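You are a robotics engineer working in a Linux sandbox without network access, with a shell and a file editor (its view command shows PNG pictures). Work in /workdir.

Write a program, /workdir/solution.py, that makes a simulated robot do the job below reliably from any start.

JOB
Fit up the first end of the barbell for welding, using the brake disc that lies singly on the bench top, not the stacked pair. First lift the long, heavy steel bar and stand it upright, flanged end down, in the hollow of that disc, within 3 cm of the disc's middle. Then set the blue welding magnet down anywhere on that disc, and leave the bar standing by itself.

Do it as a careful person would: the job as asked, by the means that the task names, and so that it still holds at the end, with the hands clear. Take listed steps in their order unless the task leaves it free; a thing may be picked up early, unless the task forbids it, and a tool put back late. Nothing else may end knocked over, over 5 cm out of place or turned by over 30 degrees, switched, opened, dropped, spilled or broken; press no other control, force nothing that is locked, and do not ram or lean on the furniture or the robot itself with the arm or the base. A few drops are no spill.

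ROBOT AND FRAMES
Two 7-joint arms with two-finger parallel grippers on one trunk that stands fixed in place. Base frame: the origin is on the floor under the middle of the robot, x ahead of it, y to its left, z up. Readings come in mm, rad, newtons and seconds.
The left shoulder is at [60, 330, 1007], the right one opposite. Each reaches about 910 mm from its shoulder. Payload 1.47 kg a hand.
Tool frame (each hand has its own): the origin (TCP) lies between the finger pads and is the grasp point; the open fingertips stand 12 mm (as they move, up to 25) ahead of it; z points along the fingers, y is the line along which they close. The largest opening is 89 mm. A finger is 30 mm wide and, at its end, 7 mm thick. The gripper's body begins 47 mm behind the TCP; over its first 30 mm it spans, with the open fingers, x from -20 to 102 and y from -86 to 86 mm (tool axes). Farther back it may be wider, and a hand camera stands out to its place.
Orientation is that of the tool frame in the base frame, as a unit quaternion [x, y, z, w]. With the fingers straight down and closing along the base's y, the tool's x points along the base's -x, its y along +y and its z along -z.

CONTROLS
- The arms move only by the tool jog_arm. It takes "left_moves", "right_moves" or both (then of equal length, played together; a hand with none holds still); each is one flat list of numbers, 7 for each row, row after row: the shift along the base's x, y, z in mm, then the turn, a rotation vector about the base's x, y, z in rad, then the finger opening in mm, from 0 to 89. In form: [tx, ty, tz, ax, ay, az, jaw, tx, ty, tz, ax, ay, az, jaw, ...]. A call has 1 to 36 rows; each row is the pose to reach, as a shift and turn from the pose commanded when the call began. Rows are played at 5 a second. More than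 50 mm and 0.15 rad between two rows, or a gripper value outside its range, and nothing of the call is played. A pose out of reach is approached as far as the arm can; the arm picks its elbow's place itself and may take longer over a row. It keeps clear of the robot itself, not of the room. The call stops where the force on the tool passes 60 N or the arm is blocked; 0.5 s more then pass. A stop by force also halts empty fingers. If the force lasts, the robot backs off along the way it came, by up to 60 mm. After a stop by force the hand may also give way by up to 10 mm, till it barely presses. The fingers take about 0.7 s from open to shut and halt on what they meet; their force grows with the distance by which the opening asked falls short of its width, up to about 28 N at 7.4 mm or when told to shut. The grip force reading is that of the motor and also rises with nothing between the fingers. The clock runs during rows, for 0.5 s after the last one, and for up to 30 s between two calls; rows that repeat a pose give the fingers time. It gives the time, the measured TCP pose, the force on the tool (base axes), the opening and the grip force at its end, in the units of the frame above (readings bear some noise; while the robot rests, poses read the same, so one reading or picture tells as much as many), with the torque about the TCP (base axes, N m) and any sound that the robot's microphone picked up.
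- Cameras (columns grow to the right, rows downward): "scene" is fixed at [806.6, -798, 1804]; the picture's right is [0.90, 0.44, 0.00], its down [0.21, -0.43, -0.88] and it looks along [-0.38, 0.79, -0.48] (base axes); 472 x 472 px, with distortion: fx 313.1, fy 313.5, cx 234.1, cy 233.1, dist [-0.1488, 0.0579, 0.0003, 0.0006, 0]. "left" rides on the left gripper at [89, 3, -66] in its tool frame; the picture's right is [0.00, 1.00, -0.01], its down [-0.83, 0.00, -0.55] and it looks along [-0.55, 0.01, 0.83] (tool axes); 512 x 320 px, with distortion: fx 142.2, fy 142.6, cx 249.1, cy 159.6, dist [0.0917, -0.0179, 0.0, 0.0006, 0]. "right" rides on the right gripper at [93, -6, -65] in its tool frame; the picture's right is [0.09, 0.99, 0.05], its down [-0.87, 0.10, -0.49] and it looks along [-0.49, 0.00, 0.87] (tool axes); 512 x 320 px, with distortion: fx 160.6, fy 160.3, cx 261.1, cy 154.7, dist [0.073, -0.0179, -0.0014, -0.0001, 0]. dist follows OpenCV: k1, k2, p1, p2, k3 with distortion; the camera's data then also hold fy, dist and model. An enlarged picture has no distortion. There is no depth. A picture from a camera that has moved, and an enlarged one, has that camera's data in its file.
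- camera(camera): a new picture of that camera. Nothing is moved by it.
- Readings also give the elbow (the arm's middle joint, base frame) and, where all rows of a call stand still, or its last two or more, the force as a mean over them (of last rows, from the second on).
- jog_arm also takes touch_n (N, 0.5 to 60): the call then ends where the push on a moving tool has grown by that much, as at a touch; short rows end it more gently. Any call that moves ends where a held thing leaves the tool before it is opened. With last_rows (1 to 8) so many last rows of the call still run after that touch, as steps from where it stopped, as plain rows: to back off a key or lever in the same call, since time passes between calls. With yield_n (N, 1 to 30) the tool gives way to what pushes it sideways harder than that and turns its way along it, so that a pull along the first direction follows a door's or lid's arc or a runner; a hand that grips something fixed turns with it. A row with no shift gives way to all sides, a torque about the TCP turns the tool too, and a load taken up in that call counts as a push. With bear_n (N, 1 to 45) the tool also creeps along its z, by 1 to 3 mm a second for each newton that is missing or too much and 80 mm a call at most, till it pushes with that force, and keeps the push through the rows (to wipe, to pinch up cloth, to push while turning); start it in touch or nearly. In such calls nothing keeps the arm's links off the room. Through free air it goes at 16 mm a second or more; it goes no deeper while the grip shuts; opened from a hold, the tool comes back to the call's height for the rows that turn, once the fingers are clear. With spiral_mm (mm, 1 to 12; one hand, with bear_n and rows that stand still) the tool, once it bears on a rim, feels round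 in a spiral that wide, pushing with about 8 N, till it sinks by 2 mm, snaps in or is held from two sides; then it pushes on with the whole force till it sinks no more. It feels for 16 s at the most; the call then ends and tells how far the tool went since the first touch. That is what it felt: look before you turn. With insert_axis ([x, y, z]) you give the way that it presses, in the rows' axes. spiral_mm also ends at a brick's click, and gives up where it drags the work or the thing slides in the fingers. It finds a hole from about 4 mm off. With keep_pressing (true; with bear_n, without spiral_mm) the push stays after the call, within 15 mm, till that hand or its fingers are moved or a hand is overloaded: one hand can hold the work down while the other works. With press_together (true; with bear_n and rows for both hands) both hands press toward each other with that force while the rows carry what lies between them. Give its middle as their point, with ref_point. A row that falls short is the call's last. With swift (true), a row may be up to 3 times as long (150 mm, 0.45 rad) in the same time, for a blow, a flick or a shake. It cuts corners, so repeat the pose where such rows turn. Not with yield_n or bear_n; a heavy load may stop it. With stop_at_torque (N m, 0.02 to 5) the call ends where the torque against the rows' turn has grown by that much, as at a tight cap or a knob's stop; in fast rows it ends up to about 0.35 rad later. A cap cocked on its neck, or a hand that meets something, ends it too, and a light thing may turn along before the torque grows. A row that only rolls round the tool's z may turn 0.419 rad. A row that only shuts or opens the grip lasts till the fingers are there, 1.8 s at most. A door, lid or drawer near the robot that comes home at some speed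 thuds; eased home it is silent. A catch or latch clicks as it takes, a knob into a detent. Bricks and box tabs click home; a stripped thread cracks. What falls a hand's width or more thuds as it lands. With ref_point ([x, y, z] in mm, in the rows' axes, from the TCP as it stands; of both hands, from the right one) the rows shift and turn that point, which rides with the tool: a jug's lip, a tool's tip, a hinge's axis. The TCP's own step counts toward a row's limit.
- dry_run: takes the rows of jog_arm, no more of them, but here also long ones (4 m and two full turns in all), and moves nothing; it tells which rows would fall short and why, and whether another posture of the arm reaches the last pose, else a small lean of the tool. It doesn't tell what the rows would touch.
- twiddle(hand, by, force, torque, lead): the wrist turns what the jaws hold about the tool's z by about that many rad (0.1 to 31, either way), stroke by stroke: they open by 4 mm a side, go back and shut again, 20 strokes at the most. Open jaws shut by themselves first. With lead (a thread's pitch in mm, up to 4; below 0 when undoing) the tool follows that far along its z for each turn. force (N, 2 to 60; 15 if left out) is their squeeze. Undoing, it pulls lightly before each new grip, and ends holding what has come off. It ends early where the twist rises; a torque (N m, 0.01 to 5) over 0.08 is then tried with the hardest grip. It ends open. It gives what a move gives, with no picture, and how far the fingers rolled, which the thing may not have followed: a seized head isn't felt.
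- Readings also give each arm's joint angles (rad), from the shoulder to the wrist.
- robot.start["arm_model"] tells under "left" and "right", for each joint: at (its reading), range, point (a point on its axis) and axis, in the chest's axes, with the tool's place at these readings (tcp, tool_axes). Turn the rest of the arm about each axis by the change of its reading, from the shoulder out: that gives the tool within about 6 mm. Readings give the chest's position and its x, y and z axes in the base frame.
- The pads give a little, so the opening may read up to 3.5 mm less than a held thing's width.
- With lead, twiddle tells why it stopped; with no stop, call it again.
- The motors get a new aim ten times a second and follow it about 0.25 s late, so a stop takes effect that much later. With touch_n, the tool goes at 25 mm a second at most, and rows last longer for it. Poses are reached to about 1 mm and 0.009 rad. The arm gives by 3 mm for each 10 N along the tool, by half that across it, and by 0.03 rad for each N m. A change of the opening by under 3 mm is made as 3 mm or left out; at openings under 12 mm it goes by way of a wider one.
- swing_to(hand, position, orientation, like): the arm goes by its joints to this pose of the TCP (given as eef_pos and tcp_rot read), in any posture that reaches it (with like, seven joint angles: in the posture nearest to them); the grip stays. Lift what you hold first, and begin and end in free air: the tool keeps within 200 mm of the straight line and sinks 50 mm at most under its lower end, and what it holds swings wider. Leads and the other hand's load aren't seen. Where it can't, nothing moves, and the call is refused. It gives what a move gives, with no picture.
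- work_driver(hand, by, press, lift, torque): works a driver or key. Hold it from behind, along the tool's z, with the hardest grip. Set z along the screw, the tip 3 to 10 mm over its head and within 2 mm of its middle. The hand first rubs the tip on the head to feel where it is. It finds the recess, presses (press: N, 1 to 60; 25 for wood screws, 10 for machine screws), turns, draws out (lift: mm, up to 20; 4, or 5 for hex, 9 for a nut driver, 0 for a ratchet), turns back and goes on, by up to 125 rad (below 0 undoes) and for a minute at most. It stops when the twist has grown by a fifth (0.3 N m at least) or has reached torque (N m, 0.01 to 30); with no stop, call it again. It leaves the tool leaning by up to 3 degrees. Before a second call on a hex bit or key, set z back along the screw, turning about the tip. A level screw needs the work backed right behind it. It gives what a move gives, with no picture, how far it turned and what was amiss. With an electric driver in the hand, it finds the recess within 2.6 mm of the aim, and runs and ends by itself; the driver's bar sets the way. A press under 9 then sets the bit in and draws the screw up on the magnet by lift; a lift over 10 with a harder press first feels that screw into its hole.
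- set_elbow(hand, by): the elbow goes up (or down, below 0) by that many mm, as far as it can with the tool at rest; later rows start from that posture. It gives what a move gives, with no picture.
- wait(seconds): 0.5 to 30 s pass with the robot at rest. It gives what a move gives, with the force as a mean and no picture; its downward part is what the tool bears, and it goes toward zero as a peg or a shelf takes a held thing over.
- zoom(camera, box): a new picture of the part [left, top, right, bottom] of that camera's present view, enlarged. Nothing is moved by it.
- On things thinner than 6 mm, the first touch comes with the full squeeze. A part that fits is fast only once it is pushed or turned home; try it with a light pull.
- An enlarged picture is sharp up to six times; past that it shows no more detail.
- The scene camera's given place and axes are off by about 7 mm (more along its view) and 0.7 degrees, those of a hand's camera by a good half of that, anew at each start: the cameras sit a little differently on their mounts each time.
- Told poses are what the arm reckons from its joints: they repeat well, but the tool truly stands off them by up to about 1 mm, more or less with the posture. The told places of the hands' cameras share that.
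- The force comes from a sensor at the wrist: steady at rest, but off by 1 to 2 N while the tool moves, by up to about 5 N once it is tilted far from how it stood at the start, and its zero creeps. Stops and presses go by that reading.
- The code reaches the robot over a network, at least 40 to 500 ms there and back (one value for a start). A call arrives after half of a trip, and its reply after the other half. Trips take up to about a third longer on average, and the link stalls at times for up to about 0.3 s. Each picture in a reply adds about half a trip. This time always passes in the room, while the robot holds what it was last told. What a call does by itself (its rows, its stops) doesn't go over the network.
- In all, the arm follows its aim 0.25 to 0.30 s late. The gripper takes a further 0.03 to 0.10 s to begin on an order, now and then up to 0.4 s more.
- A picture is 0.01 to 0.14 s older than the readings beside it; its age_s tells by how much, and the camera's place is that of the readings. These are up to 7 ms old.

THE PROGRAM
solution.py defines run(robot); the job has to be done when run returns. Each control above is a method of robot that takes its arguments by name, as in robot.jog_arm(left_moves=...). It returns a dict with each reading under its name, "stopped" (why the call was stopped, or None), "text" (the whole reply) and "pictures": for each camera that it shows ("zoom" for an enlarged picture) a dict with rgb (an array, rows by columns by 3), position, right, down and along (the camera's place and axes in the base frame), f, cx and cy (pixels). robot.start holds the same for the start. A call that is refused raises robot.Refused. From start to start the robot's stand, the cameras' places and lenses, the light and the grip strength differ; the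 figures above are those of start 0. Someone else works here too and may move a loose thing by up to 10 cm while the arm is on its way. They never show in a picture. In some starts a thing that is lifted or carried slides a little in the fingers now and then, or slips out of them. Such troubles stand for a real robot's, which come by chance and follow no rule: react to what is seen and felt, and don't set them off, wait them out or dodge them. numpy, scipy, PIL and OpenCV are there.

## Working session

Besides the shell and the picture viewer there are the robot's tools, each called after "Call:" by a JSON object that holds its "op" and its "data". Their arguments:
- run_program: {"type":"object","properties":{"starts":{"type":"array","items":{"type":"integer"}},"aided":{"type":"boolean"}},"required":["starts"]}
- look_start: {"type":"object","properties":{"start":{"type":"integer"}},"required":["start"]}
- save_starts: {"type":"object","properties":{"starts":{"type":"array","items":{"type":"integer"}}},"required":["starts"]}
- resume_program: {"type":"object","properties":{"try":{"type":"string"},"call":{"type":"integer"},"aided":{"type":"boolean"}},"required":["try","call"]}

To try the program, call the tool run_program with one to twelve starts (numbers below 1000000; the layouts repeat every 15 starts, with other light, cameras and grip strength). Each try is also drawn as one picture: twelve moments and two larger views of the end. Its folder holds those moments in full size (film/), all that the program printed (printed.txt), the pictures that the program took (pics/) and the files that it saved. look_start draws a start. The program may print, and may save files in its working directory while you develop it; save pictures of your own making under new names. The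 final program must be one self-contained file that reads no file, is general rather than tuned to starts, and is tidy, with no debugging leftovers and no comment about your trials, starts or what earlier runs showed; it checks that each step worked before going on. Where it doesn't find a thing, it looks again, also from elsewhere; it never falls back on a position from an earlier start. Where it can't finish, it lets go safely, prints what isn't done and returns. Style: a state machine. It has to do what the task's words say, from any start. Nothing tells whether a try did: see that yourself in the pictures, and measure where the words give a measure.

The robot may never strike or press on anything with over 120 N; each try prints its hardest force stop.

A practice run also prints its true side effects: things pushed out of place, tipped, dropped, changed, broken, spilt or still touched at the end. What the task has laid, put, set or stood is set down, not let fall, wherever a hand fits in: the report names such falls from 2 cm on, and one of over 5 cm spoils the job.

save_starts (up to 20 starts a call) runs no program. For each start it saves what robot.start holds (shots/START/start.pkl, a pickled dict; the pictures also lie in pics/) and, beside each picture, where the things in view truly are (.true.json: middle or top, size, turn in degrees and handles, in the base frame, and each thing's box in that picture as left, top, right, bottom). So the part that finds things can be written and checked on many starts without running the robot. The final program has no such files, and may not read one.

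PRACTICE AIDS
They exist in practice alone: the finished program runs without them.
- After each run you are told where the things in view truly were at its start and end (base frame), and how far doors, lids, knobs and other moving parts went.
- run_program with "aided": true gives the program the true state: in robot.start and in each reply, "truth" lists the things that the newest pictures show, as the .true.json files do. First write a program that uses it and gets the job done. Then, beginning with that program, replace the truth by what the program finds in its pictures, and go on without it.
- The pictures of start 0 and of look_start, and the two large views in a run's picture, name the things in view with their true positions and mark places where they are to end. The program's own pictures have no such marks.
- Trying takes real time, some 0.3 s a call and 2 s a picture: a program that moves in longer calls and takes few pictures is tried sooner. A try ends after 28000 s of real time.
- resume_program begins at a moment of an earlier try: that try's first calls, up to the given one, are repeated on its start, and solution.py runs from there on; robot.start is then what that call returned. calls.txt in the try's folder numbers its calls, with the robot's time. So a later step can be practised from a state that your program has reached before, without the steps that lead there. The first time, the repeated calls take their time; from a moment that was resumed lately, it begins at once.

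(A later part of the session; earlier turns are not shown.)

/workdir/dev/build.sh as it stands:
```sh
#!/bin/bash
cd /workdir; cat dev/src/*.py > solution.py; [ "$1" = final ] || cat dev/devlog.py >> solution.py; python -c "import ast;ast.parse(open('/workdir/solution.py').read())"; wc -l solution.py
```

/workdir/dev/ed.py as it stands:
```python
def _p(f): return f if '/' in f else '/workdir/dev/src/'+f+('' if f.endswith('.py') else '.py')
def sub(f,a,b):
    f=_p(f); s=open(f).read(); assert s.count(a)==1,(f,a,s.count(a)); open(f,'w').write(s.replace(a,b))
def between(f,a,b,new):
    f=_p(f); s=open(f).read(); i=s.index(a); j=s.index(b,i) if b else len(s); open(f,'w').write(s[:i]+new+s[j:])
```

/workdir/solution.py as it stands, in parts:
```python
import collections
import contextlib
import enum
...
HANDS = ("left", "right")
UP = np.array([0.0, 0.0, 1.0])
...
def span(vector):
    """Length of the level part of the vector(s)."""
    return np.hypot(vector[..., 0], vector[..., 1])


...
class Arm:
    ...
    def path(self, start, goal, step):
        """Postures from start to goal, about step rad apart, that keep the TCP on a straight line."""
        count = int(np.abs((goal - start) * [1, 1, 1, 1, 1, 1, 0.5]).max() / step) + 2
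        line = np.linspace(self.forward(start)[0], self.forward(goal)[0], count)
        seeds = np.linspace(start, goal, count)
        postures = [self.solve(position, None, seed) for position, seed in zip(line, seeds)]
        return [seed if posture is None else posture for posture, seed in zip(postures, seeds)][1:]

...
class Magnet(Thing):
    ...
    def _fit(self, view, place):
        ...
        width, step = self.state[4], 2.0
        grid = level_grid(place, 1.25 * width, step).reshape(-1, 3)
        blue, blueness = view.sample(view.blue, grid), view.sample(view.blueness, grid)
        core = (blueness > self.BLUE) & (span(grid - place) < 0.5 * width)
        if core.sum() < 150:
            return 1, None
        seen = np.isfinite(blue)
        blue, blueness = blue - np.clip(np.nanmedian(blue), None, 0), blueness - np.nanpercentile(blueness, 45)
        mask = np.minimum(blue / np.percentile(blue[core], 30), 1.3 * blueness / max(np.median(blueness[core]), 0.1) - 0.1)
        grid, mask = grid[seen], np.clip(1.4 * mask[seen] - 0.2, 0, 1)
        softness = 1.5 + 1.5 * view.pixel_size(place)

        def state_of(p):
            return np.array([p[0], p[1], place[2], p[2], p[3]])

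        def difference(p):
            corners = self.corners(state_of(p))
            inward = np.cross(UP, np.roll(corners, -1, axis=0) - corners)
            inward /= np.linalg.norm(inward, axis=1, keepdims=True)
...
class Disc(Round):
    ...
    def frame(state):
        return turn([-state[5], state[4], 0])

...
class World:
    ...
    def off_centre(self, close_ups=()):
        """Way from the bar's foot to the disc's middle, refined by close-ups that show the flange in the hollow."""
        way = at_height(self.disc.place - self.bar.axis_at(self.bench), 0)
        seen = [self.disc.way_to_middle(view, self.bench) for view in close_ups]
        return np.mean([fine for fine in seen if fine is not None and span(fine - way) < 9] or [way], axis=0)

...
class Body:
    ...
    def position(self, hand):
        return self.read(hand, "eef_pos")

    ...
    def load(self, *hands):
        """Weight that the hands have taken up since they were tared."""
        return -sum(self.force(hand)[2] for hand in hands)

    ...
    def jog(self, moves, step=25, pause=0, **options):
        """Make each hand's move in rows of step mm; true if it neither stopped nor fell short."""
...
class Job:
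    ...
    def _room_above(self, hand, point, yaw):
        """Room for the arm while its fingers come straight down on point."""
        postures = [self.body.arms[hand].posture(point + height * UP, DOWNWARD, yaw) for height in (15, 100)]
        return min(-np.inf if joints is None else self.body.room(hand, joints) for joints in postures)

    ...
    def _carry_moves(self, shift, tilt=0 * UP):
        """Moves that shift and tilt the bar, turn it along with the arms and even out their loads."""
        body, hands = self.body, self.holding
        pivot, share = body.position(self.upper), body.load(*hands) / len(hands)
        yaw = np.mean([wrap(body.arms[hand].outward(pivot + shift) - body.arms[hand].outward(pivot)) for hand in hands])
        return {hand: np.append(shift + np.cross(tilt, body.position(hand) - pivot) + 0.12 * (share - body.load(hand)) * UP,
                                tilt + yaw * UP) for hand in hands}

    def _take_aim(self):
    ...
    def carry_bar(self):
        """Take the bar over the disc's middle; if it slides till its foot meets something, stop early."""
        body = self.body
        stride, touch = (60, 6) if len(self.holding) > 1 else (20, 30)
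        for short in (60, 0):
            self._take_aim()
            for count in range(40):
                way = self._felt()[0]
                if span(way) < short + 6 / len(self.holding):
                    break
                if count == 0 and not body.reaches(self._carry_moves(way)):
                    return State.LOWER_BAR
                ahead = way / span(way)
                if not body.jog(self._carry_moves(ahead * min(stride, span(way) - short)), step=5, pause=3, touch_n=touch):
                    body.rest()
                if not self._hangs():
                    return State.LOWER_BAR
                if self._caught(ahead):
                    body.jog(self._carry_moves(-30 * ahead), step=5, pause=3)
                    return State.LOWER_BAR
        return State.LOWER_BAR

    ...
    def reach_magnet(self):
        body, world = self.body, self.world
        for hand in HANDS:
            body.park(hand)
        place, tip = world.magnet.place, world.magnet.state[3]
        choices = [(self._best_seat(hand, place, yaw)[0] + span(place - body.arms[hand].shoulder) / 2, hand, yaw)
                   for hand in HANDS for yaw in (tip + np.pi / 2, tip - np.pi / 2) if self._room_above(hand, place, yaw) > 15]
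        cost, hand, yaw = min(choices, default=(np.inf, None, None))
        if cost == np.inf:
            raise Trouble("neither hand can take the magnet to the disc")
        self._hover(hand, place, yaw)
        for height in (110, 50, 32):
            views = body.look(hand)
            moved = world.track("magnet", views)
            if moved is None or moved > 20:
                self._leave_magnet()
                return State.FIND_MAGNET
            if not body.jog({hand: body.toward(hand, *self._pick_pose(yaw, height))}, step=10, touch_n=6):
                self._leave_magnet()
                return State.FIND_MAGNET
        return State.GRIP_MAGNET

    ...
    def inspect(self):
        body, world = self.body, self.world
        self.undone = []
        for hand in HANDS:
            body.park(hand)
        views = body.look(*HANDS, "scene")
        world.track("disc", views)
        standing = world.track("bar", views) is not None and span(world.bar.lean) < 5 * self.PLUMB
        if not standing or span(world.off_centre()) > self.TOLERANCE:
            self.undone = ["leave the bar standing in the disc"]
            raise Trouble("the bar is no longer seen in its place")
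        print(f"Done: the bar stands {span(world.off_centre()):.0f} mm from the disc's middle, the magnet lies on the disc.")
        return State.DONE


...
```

```bash
cd /workdir && python - <<'E'
import sys; sys.path.insert(0,'dev')
from ed import *
sub('10_geometry','import collections\n','''"""Stand the steel bar in the hollow of the single brake disc, then set the welding magnet on that disc.

`Job` is the state machine, `Body` wraps the robot's controls and `World` holds what the cameras
have shown. Lengths are in mm, angles in rad and forces in N, all in the base frame.
"""

import collections
''')
sub('30_things','''        mask = np.minimum(blue / np.percentile(blue[core], 30), 1.3 * blueness / max(np.median(blueness[core]), 0.1) - 0.1)
''','''        mask = np.minimum(blue / np.percentile(blue[core], 30),
                          1.3 * blueness / max(np.median(blueness[core]), 0.1) - 0.1)
''')
sub('60_job','''        return {hand: np.append(shift + np.cross(tilt, body.position(hand) - pivot) + 0.12 * (share - body.load(hand)) * UP,
                                tilt + yaw * UP) for hand in hands}
''','''        shifts = {hand: shift + np.cross(tilt, body.position(hand) - pivot) + 0.12 * (share - body.load(hand)) * UP
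                  for hand in hands}
        return {hand: np.append(shifts[hand], tilt + yaw * UP) for hand in hands}
''')
sub('60_job','''                if not body.jog(self._carry_moves(ahead * min(stride, span(way) - short)), step=5, pause=3, touch_n=touch):
''','''                moves = self._carry_moves(ahead * min(stride, span(way) - short))
                if not body.jog(moves, step=5, pause=3, touch_n=touch):
''')
sub('60_job','''                   for hand in HANDS for yaw in (tip + np.pi / 2, tip - np.pi / 2) if self._room_above(hand, place, yaw) > 15]
''','''                   for hand in HANDS for yaw in (tip + np.pi / 2, tip - np.pi / 2)
                   if self._room_above(hand, place, yaw) > 15]
''')
sub('60_job','''        if not standing or span(world.off_centre()) > self.TOLERANCE:
''','''        miss = span(world.off_centre())
        if not standing or miss > self.TOLERANCE:
''')
sub('60_job','''{span(world.off_centre()):.0f} mm from''','''{miss:.0f} mm from''')
E
bash dev/build.sh final; awk 'length>120' solution.py; grep -n "truth\|open(\|pickle" solution.py; grep -n "#" solution.py | grep -v "# --" | cut -c1-150
```

```text
1584 solution.py
19:DOWNWARD = np.pi / 2        # pitch of a tool whose fingers point straight down
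20:OPEN = 89.0                 # widest finger opening
21:PALM = 47.0                 # distance of the gripper's body behind the TCP
73:    # Balls (x, y, z, radius) in the tool frame that cover the hand and the wrist.
76:    FOLDED = 230        # least distance from the shoulder to the wrist
172:        unclipped = np.clip((238 - rgb[..., :2].max(axis=2)) / 25, 0, 1)      # glare has no colour
175:        self.clear = np.full(self.grey.shape, np.inf)      # how far each pixel sees before it meets the robot
277:    VIEWS_NEEDED = 1        # to tell where it has been moved to
335:    AREA, CENTROID, THICKNESS = 1.13, -0.085, 0.205     # in units of the width
417:    HOLLOW, FLOOR, FLANGE = 0.575, 0.485, 0.28      # radii, in units of the disc's; the last is of the bar's foot
419:    PROPPED = 0.17                                  # least lean that can be told from none
599:    SURPRISE = 14       # growth of the fit's cost from which a sighting contradicts the earlier ones
604:        self.former = []            # things at places that they have left; they still calibrate the cameras
605:        self.gauge = None           # the magnet as first found, which gives the height of the bench
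606:        self.bar_length = 700.0     # at the least
607:        self.bar_raised = 0.0       # height of its foot above the bench, at the most
982:Hold = collections.namedtuple("Hold", "z pitch depth")     # depth: how far the TCP lies past the bar's axis
986:    VISITS = 16         # to one state, before the job is given up
987:    STAND_OFF = 160     # distance from the bar at which a hand begins and ends its straight approach
988:    CLEARANCE = 35      # of the carried bar's foot above the disc's rim
989:    PLUMB = 0.005       # lean in rad up to which the bar counts as upright
990:    ROCK = 0.03         # lean at which it stands on one point of its flange's edge
991:    CENTRED = 1.5       # distance from the disc's middle up to which the flange bears all round the disc's bore
992:    TOLERANCE = 30      # the same, as the job allows it
998:        self.views = []         # those of the survey
999:        self.propped = None     # the disc as it first lay, if that was on its neighbour's edge
1000:        self.berth = None       # where it is to lie instead
1001:        self.holds = {}         # where each hand takes the bar, the upper hand first
1002:        self.holding = []       # hands that are shut on the bar
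1003:        self.anchors = {}       # where its axis passes through each of them, in the tool frame
1004:        self.weight = 0.0       # of the bar
1005:        self.gazes = collections.deque((60, 340, 200, 460))     # heights on it to aim a camera at, the best first
1006:        self.miss = None        # way from its foot to the disc's middle, as last seen
1007:        self.picker = None      # hand that is down at the magnet
1008:        self.pick_height = 0.0  # of its TCP when it shut
```

Call:
{"op": "run_program", "data": {"starts": [405,406,407,408,409,410,411,412,413,414,415,416]}}

```text
start 405: the program ran to its end; ended at 213 s after 118 calls; force stops 0; side effects: none; picture: runs/048_start405/film.png
truly, at the start (base frame, mm): steel barbell bar middle [550.0, 232.0, 1329.0], turned -84.0 degrees; rusty disc hub top [625.0, 3.0, 854.0], turned -96.0 degrees; welding magnet middle [531.0, -211.0, 855.0], turned -84.0 degrees; brake disc middle [625.0, 3.0, 870.0], turned -84.0 degrees; welding gauntlet middle [456.0, 399.0, 861.0]
truly, at the end (base frame, mm): steel barbell bar middle [624.0, 3.0, 1335.0], turned -105.0 degrees; rusty disc hub top [625.0, 3.0, 854.0], turned -96.0 degrees; welding magnet middle [581.0, -68.0, 898.0], turned -87.0 degrees; brake disc middle [625.0, 3.0, 870.0], turned -84.0 degrees
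truly, parts that move: front hinge leaf turns from 0 (shut) to 180 (open) degrees: -0 at the start, -0 to -0 on the way, -0 at the end; thumb screw turns from 0 (shut) to 720 (open) degrees: 0 at the start, 0 to 0 on the way, 0 at the end; back hinge leaf turns from 0 (shut) to 180 (open) degrees: -0 at the start, -0 to -0 on the way, -0 at the end; top drawer slides from 0 (shut) to 355 (open) mm: 45.6 at the start, 45.6 to 45.6 on the way, 45.6 at the end
Done: the bar stands 1 mm from the disc's middle, the magnet lies on the disc.

start 406: the program ran to its end; ended at 240 s after 140 calls; force stops 0; side effects: none; picture: runs/048_start406/film.png
truly, at the start (base frame, mm): steel barbell bar middle [475.0, 323.0, 1395.0], turned -94.0 degrees; rusty disc hub top [513.0, 53.0, 899.0], turned -106.0 degrees; welding magnet middle [366.0, -167.0, 900.0], turned -94.0 degrees; brake disc middle [513.0, 53.0, 916.0], turned -94.0 degrees; welding gauntlet middle [446.0, 559.0, 908.0]; steel practice plate middle [526.0, -488.0, 895.0], turned -109.0 degrees; spare wire spool middle [661.0, 319.0, 945.0], turned -125.0 degrees
truly, at the end (base frame, mm): steel barbell bar middle [513.0, 55.0, 1402.0], turned -123.0 degrees; rusty disc hub top [513.0, 53.0, 899.0], turned -106.0 degrees; welding magnet middle [441.0, -27.0, 946.0], turned -74.0 degrees; brake disc middle [513.0, 53.0, 916.0], turned -94.0 degrees
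truly, parts that move: front hinge leaf turns from 0 (shut) to 180 (open) degrees: -0 at the start, -0 to -0 on the way, -0 at the end; thumb screw turns from 0 (shut) to 720 (open) degrees: 0 at the start, 0 to 0 on the way, 0 at the end; back hinge leaf turns from 0 (shut) to 180 (open) degrees: -0 at the start, -0 to -0 on the way, -0 at the end; top drawer slides from 0 (shut) to 401 (open) mm: 0 at the start, 0 to 0 on the way, 0 at the end
Done: the bar stands 2 mm from the disc's middle, the magnet lies on the disc.

start 407: the program ran to its end; ended at 329 s after 199 calls; force stops 0; side effects: none; picture: runs/048_start407/film.png
truly, at the start (base frame, mm): steel barbell bar middle [514.0, 194.0, 1398.0], turned -96.0 degrees; rusty disc hub top [538.0, -45.0, 900.0], turned -108.0 degrees; welding magnet middle [402.0, -234.0, 900.0], turned -96.0 degrees; brake disc middle [538.0, -45.0, 916.0], turned -96.0 degrees; lid middle [583.0, -376.0, 1101.0], turned 132.0 degrees; motor oil bottle middle [583.0, -376.0, 1001.0], turned 132.0 degrees; welding gauntlet middle [482.0, 392.0, 907.0]; welding gauntlet middle [545.0, 508.0, 906.0]; steel practice plate middle [524.0, -559.0, 896.0], turned -93.0 degrees
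truly, at the end (base frame, mm): steel barbell bar middle [539.0, -46.0, 1404.0], turned -120.0 degrees; rusty disc hub top [538.0, -45.0, 900.0], turned -108.0 degrees; welding magnet middle [474.0, -115.0, 945.0], turned -77.0 degrees; brake disc middle [538.0, -45.0, 916.0], turned -96.0 degrees; lid middle [583.0, -376.0, 1101.0], turned 132.0 degrees
truly, parts that move: front hinge leaf turns from 0 (shut) to 180 (open) degrees: -0 at the start, -0 to -0 on the way, -0 at the end; thumb screw turns from 0 (shut) to 720 (open) degrees: 0 at the start, 0 to 0 on the way, 0 at the end; back hinge leaf turns from 0 (shut) to 180 (open) degrees: -0 at the start, -0 to -0 on the way, -0 at the end; top drawer slides from 0 (shut) to 354 (open) mm: 0 at the start, 0 to 0 on the way, 0 at the end; second drawer slides from 0 (shut) to 354 (open) mm: 0 at the start, 0 to 0 on the way, 0 at the end
Done: the bar stands 1 mm from the disc's middle, the magnet lies on the disc.

start 408: the program ran to its end; ended at 216 s after 121 calls; force stops 0; side effects: none; picture: runs/048_start408/film.png
truly, at the start (base frame, mm): steel barbell bar middle [552.0, 300.0, 1387.0], turned -92.0 degrees; rusty disc hub top [593.0, 62.0, 890.0], turned -104.0 degrees; welding magnet middle [469.0, -136.0, 890.0], turned -92.0 degrees; brake disc middle [593.0, 62.0, 906.0], turned -92.0 degrees; welding gauntlet middle [520.0, 508.0, 897.0]
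truly, at the end (base frame, mm): steel barbell bar middle [593.0, 63.0, 1394.0], turned -110.0 degrees; rusty disc hub top [593.0, 62.0, 890.0], turned -104.0 degrees; welding magnet middle [533.0, -12.0, 935.0], turned -72.0 degrees; brake disc middle [593.0, 62.0, 906.0], turned -92.0 degrees
truly, parts that move: front hinge leaf turns from 0 (shut) to 180 (open) degrees: -0 at the start, -0 to -0 on the way, -0 at the end; thumb screw turns from 0 (shut) to 720 (open) degrees: 0 at the start, 0 to 0 on the way, 0 at the end; back hinge leaf turns from 0 (shut) to 180 (open) degrees: -0 at the start, -0 to -0 on the way, -0 at the end; top drawer slides from 0 (shut) to 355 (open) mm: 0 at the start, 0 to 0 on the way, 0 at the end
Done: the bar stands 1 mm from the disc's middle, the magnet lies on the disc.

start 409: the program ran to its end; ended at 250 s after 149 calls; force stops 0; side effects: none; picture: runs/048_start409/film.png
truly, at the start (base frame, mm): steel barbell bar middle [529.0, 316.0, 1332.0], turned -87.0 degrees; rusty disc hub top [587.0, 85.0, 852.0], turned -99.0 degrees; welding magnet middle [481.0, -120.0, 853.0], turned -87.0 degrees; brake disc middle [587.0, 85.0, 868.0], turned -87.0 degrees; welding gauntlet middle [481.0, 519.0, 859.0]; lid middle [739.0, 354.0, 1050.0], turned 17.0 degrees
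truly, at the end (base frame, mm): steel barbell bar middle [587.0, 84.0, 1338.0], turned -102.0 degrees; rusty disc hub top [587.0, 85.0, 852.0], turned -99.0 degrees; welding magnet middle [533.0, 9.0, 896.0], turned -68.0 degrees; brake disc middle [587.0, 85.0, 868.0], turned -87.0 degrees
truly, parts that move: front hinge leaf turns from 0 (shut) to 180 (open) degrees: -0 at the start, -0 to -0 on the way, -0 at the end; thumb screw turns from 0 (shut) to 720 (open) degrees: 0 at the start, 0 to 0 on the way, 0 at the end; back hinge leaf turns from 0 (shut) to 180 (open) degrees: -0 at the start, -0 to -0 on the way, -0 at the end; top drawer slides from 0 (shut) to 351 (open) mm: 0 at the start, 0 to 0 on the way, 0 at the end; second drawer slides from 0 (shut) to 351 (open) mm: 0 at the start, 0 to 0 on the way, 0 at the end
Done: the bar stands 2 mm from the disc's middle, the magnet lies on the disc.

start 410: the program ran to its end; ended at 208 s after 132 calls; force stops 0; side effects: none; picture: runs/048_start410/film.png
truly, at the start (base frame, mm): steel barbell bar middle [580.0, 164.0, 1520.0], turned -90.0 degrees; rusty disc hub top [636.0, -103.0, 975.0], turned -102.0 degrees; welding magnet middle [505.0, -334.0, 976.0], turned -90.0 degrees; brake disc middle [636.0, -103.0, 993.0], turned -90.0 degrees; welding gauntlet middle [534.0, 398.0, 983.0]; welding gauntlet middle [586.0, 550.0, 983.0]; lid middle [725.0, -421.0, 1100.0], turned 64.0 degrees; spanner middle [455.0, 309.0, 823.0], turned 6.0 degrees; spanner middle [455.0, 368.0, 823.0], turned 3.0 degrees; cross screwdriver middle [466.0, 225.0, 835.0], turned -2.0 degrees; top drawer middle [469.0, 182.0, 843.0], slid to 62.6 (shut 0.0, open 403.0); flat screwdriver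 middle [466.0, 161.0, 837.0], turned 3.0 degrees
truly, at the end (base frame, mm): steel barbell bar middle [635.0, -103.0, 1528.0], turned -114.0 degrees; rusty disc hub top [636.0, -103.0, 975.0], turned -102.0 degrees; welding magnet middle [576.0, -181.0, 1025.0], turned -93.0 degrees; brake disc middle [636.0, -103.0, 993.0], turned -90.0 degrees
truly, parts that move: top drawer slides from 0 (shut) to 403 (open) mm: 62.6 at the start, 62.6 to 62.6 on the way, 62.6 at the end; front hinge leaf turns from 0 (shut) to 180 (open) degrees: -0 at the start, -0 to -0 on the way, -0 at the end; back hinge leaf turns from 0 (shut) to 180 (open) degrees: -0 at the start, -0 to -0 on the way, -0 at the end; thumb screw turns from 0 (shut) to 720 (open) degrees: 0 at the start, 0 to 0 on the way, 0 at the end
Done: the bar stands 0 mm from the disc's middle, the magnet lies on the disc.

start 411: the program ran to its end; ended at 486 s after 289 calls; force stops 0; side effects: disc was pushed out of place; picture: runs/048_start411/film.png
truly, at the start (base frame, mm): steel barbell bar middle [454.0, 316.0, 1360.0], turned -104.0 degrees; rusty disc hub top [544.0, 72.0, 894.0], turned -101.0 degrees; welding magnet middle [418.0, -155.0, 872.0], turned -89.0 degrees; brake disc middle [542.0, 67.0, 909.0], turned -88.0 degrees; welding gauntlet middle [302.0, 410.0, 878.0]; welding gauntlet middle [485.0, 556.0, 878.0]; brake disc middle [616.0, 254.0, 887.0], turned 142.0 degrees
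truly, at the end (base frame, mm): steel barbell bar middle [533.0, 40.0, 1367.0], turned -127.0 degrees; rusty disc hub top [533.0, 40.0, 871.0], turned -102.0 degrees; welding magnet middle [470.0, -43.0, 916.0], turned -70.0 degrees; brake disc middle [533.0, 40.0, 887.0], turned -90.0 degrees
truly, parts that move: front hinge leaf turns from 0 (shut) to 180 (open) degrees: -0 at the start, -0 to -0 on the way, -0 at the end; top drawer slides from 0 (shut) to 391 (open) mm: 0 at the start, 0 to 0 on the way, 0 at the end; second drawer slides from 0 (shut) to 391 (open) mm: 0 at the start, 0 to 0 on the way, 0 at the end; back hinge leaf turns from 0 (shut) to 180 (open) degrees: -0 at the start, -0 to -0 on the way, -0 at the end
Done: the bar stands 2 mm from the disc's middle, the magnet lies on the disc.

start 412: the program ran to its end; ended at 209 s after 128 calls; force stops 0; side effects: none; picture: runs/048_start412/film.png
truly, at the start (base frame, mm): steel barbell bar middle [487.0, 297.0, 1215.0], turned -89.0 degrees; rusty disc hub top [540.0, 62.0, 780.0], turned -101.0 degrees; welding magnet middle [427.0, -143.0, 781.0], turned -89.0 degrees; brake disc middle [540.0, 62.0, 794.0], turned -89.0 degrees
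truly, at the end (base frame, mm): steel barbell bar middle [541.0, 62.0, 1221.0], turned -106.0 degrees; rusty disc hub top [540.0, 62.0, 780.0], turned -101.0 degrees; welding magnet middle [484.0, -16.0, 821.0], turned -70.0 degrees; brake disc middle [540.0, 62.0, 794.0], turned -89.0 degrees
truly, parts that move: front hinge leaf turns from 0 (shut) to 180 (open) degrees: -0 at the start, -0 to -0 on the way, -0 at the end; thumb screw turns from 0 (shut) to 720 (open) degrees: 0 at the start, 0 to 0 on the way, 0 at the end; back hinge leaf turns from 0 (shut) to 180 (open) degrees: -0 at the start, -0 to -0 on the way, -0 at the end; top drawer slides from 0 (shut) to 356 (open) mm: 36.5 at the start, 36.5 to 36.5 on the way, 36.5 at the end
Done: the bar stands 2 mm from the disc's middle, the magnet lies on the disc.

start 413: the program ran to its end; ended at 176 s after 128 calls; force stops 0; side effects: none; picture: runs/048_start413/film.png
truly, at the start (base frame, mm): steel barbell bar middle [502.0, 287.0, 1231.0], turned -88.0 degrees; rusty disc hub top [563.0, 47.0, 792.0], turned -100.0 degrees; welding magnet middle [452.0, -167.0, 793.0], turned -88.0 degrees; brake disc middle [563.0, 47.0, 806.0], turned -88.0 degrees
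truly, at the end (base frame, mm): steel barbell bar middle [564.0, 46.0, 1237.0], turned -106.0 degrees; rusty disc hub top [563.0, 47.0, 792.0], turned -100.0 degrees; welding magnet middle [507.0, -33.0, 833.0], turned -68.0 degrees; brake disc middle [563.0, 47.0, 806.0], turned -88.0 degrees
truly, parts that move: front hinge leaf turns from 0 (shut) to 180 (open) degrees: -0 at the start, -0 to -0 on the way, -0 at the end; thumb screw turns from 0 (shut) to 720 (open) degrees: 0 at the start, 0 to 0 on the way, 0 at the end; back hinge leaf turns from 0 (shut) to 180 (open) degrees: -0 at the start, -0 to -0 on the way, -0 at the end; top drawer slides from 0 (shut) to 365 (open) mm: 0 at the start, 0 to 0 on the way, 0 at the end; second drawer slides from 0 (shut) to 365 (open) mm: 44.8 at the start, 44.8 to 44.8 on the way, 44.8 at the end
Done: the bar stands 3 mm from the disc's middle, the magnet lies on the disc.

start 414: the program ran to its end; ended at 236 s after 148 calls; force stops 0; side effects: none; picture: runs/048_start414/film.png
truly, at the start (base frame, mm): steel barbell bar middle [480.0, 276.0, 1435.0], turned -96.0 degrees; rusty disc hub top [503.0, 28.0, 921.0], turned -108.0 degrees; welding magnet middle [360.0, -167.0, 921.0], turned -96.0 degrees; brake disc middle [503.0, 28.0, 937.0], turned -96.0 degrees; oil can middle [607.0, -314.0, 1011.0], turned 175.0 degrees; welding gauntlet middle [463.0, 493.0, 928.0]; steel practice plate middle [482.0, -460.0, 917.0], turned -84.0 degrees; large steel washer middle [562.0, -149.0, 916.0], turned -137.0 degrees; steel practice plate middle [560.0, -522.0, 917.0], turned -101.0 degrees; top drawer middle [438.0, 298.0, 796.0], slid to 0.0 (shut 0.0, open 367.0)
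truly, at the end (base frame, mm): steel barbell bar middle [504.0, 28.0, 1441.0], turned -118.0 degrees; rusty disc hub top [503.0, 28.0, 921.0], turned -108.0 degrees; welding magnet middle [440.0, -38.0, 968.0], turned -99.0 degrees; brake disc middle [503.0, 28.0, 937.0], turned -96.0 degrees
truly, parts that move: top drawer slides from 0 (shut) to 367 (open) mm: 0 at the start, 0 to 0 on the way, 0 at the end; front hinge leaf turns from 0 (shut) to 180 (open) degrees: -0 at the start, -0 to -0 on the way, -0 at the end; thumb screw turns from 0 (shut) to 720 (open) degrees: 0 at the start, 0 to 0 on the way, 0 at the end; back hinge leaf turns from 0 (shut) to 180 (open) degrees: -0 at the start, -0 to -0 on the way, -0 at the end
Done: the bar stands 3 mm from the disc's middle, the magnet lies on the disc.

start 415: the program ran to its end; ended at 207 s after 126 calls; force stops 0; side effects: none; picture: runs/048_start415/film.png
truly, at the start (base frame, mm): steel barbell bar middle [560.0, 187.0, 1239.0], turned -95.0 degrees; rusty disc hub top [586.0, -52.0, 793.0], turned -107.0 degrees; welding magnet middle [451.0, -244.0, 794.0], turned -95.0 degrees; brake disc middle [586.0, -52.0, 808.0], turned -95.0 degrees
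truly, at the end (base frame, mm): steel barbell bar middle [585.0, -53.0, 1245.0], turned -116.0 degrees; rusty disc hub top [586.0, -52.0, 793.0], turned -107.0 degrees; welding magnet middle [503.0, -101.0, 835.0], turned -93.0 degrees; brake disc middle [586.0, -52.0, 808.0], turned -95.0 degrees
truly, parts that move: front hinge leaf turns from 0 (shut) to 180 (open) degrees: -0 at the start, -0 to -0 on the way, -0 at the end; thumb screw turns from 0 (shut) to 720 (open) degrees: 0 at the start, 0 to 0 on the way, 0 at the end; back hinge leaf turns from 0 (shut) to 180 (open) degrees: -0 at the start, -0 to -0 on the way, -0 at the end; top drawer slides from 0 (shut) to 355 (open) mm: 0 at the start, 0 to 0 on the way, 0 at the end; second drawer slides from 0 (shut) to 355 (open) mm: 0 at the start, 0 to 0 on the way, 0 at the end
Done: the bar stands 1 mm from the disc's middle, the magnet lies on the disc.

start 416: the program ran to its end; ended at 201 s after 136 calls; force stops 0; side effects: none; picture: runs/048_start416/film.png
truly, at the start (base frame, mm): steel barbell bar middle [509.0, 364.0, 1323.0], turned -90.0 degrees; rusty disc hub top [564.0, 105.0, 849.0], turned -102.0 degrees; welding magnet middle [438.0, -118.0, 850.0], turned -90.0 degrees; brake disc middle [564.0, 105.0, 864.0], turned -90.0 degrees; lid middle [797.0, 226.0, 994.0], turned 39.0 degrees
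truly, at the end (base frame, mm): steel barbell bar middle [564.0, 107.0, 1329.0], turned -118.0 degrees; rusty disc hub top [564.0, 105.0, 849.0], turned -102.0 degrees; welding magnet middle [502.0, 23.0, 893.0], turned -70.0 degrees; brake disc middle [564.0, 105.0, 864.0], turned -90.0 degrees
truly, parts that move: front hinge leaf turns from 0 (shut) to 180 (open) degrees: -0 at the start, -0 to -0 on the way, -0 at the end; thumb screw turns from 0 (shut) to 720 (open) degrees: 0 at the start, 0 to 0 on the way, 0 at the end; back hinge leaf turns from 0 (shut) to 180 (open) degrees: -0 at the start, -0 to -0 on the way, -0 at the end; top drawer slides from 0 (shut) to 390 (open) mm: 0 at the start, 0 to 0 on the way, 0 at the end
Done: the bar stands 1 mm from the disc's middle, the magnet lies on the disc.
```

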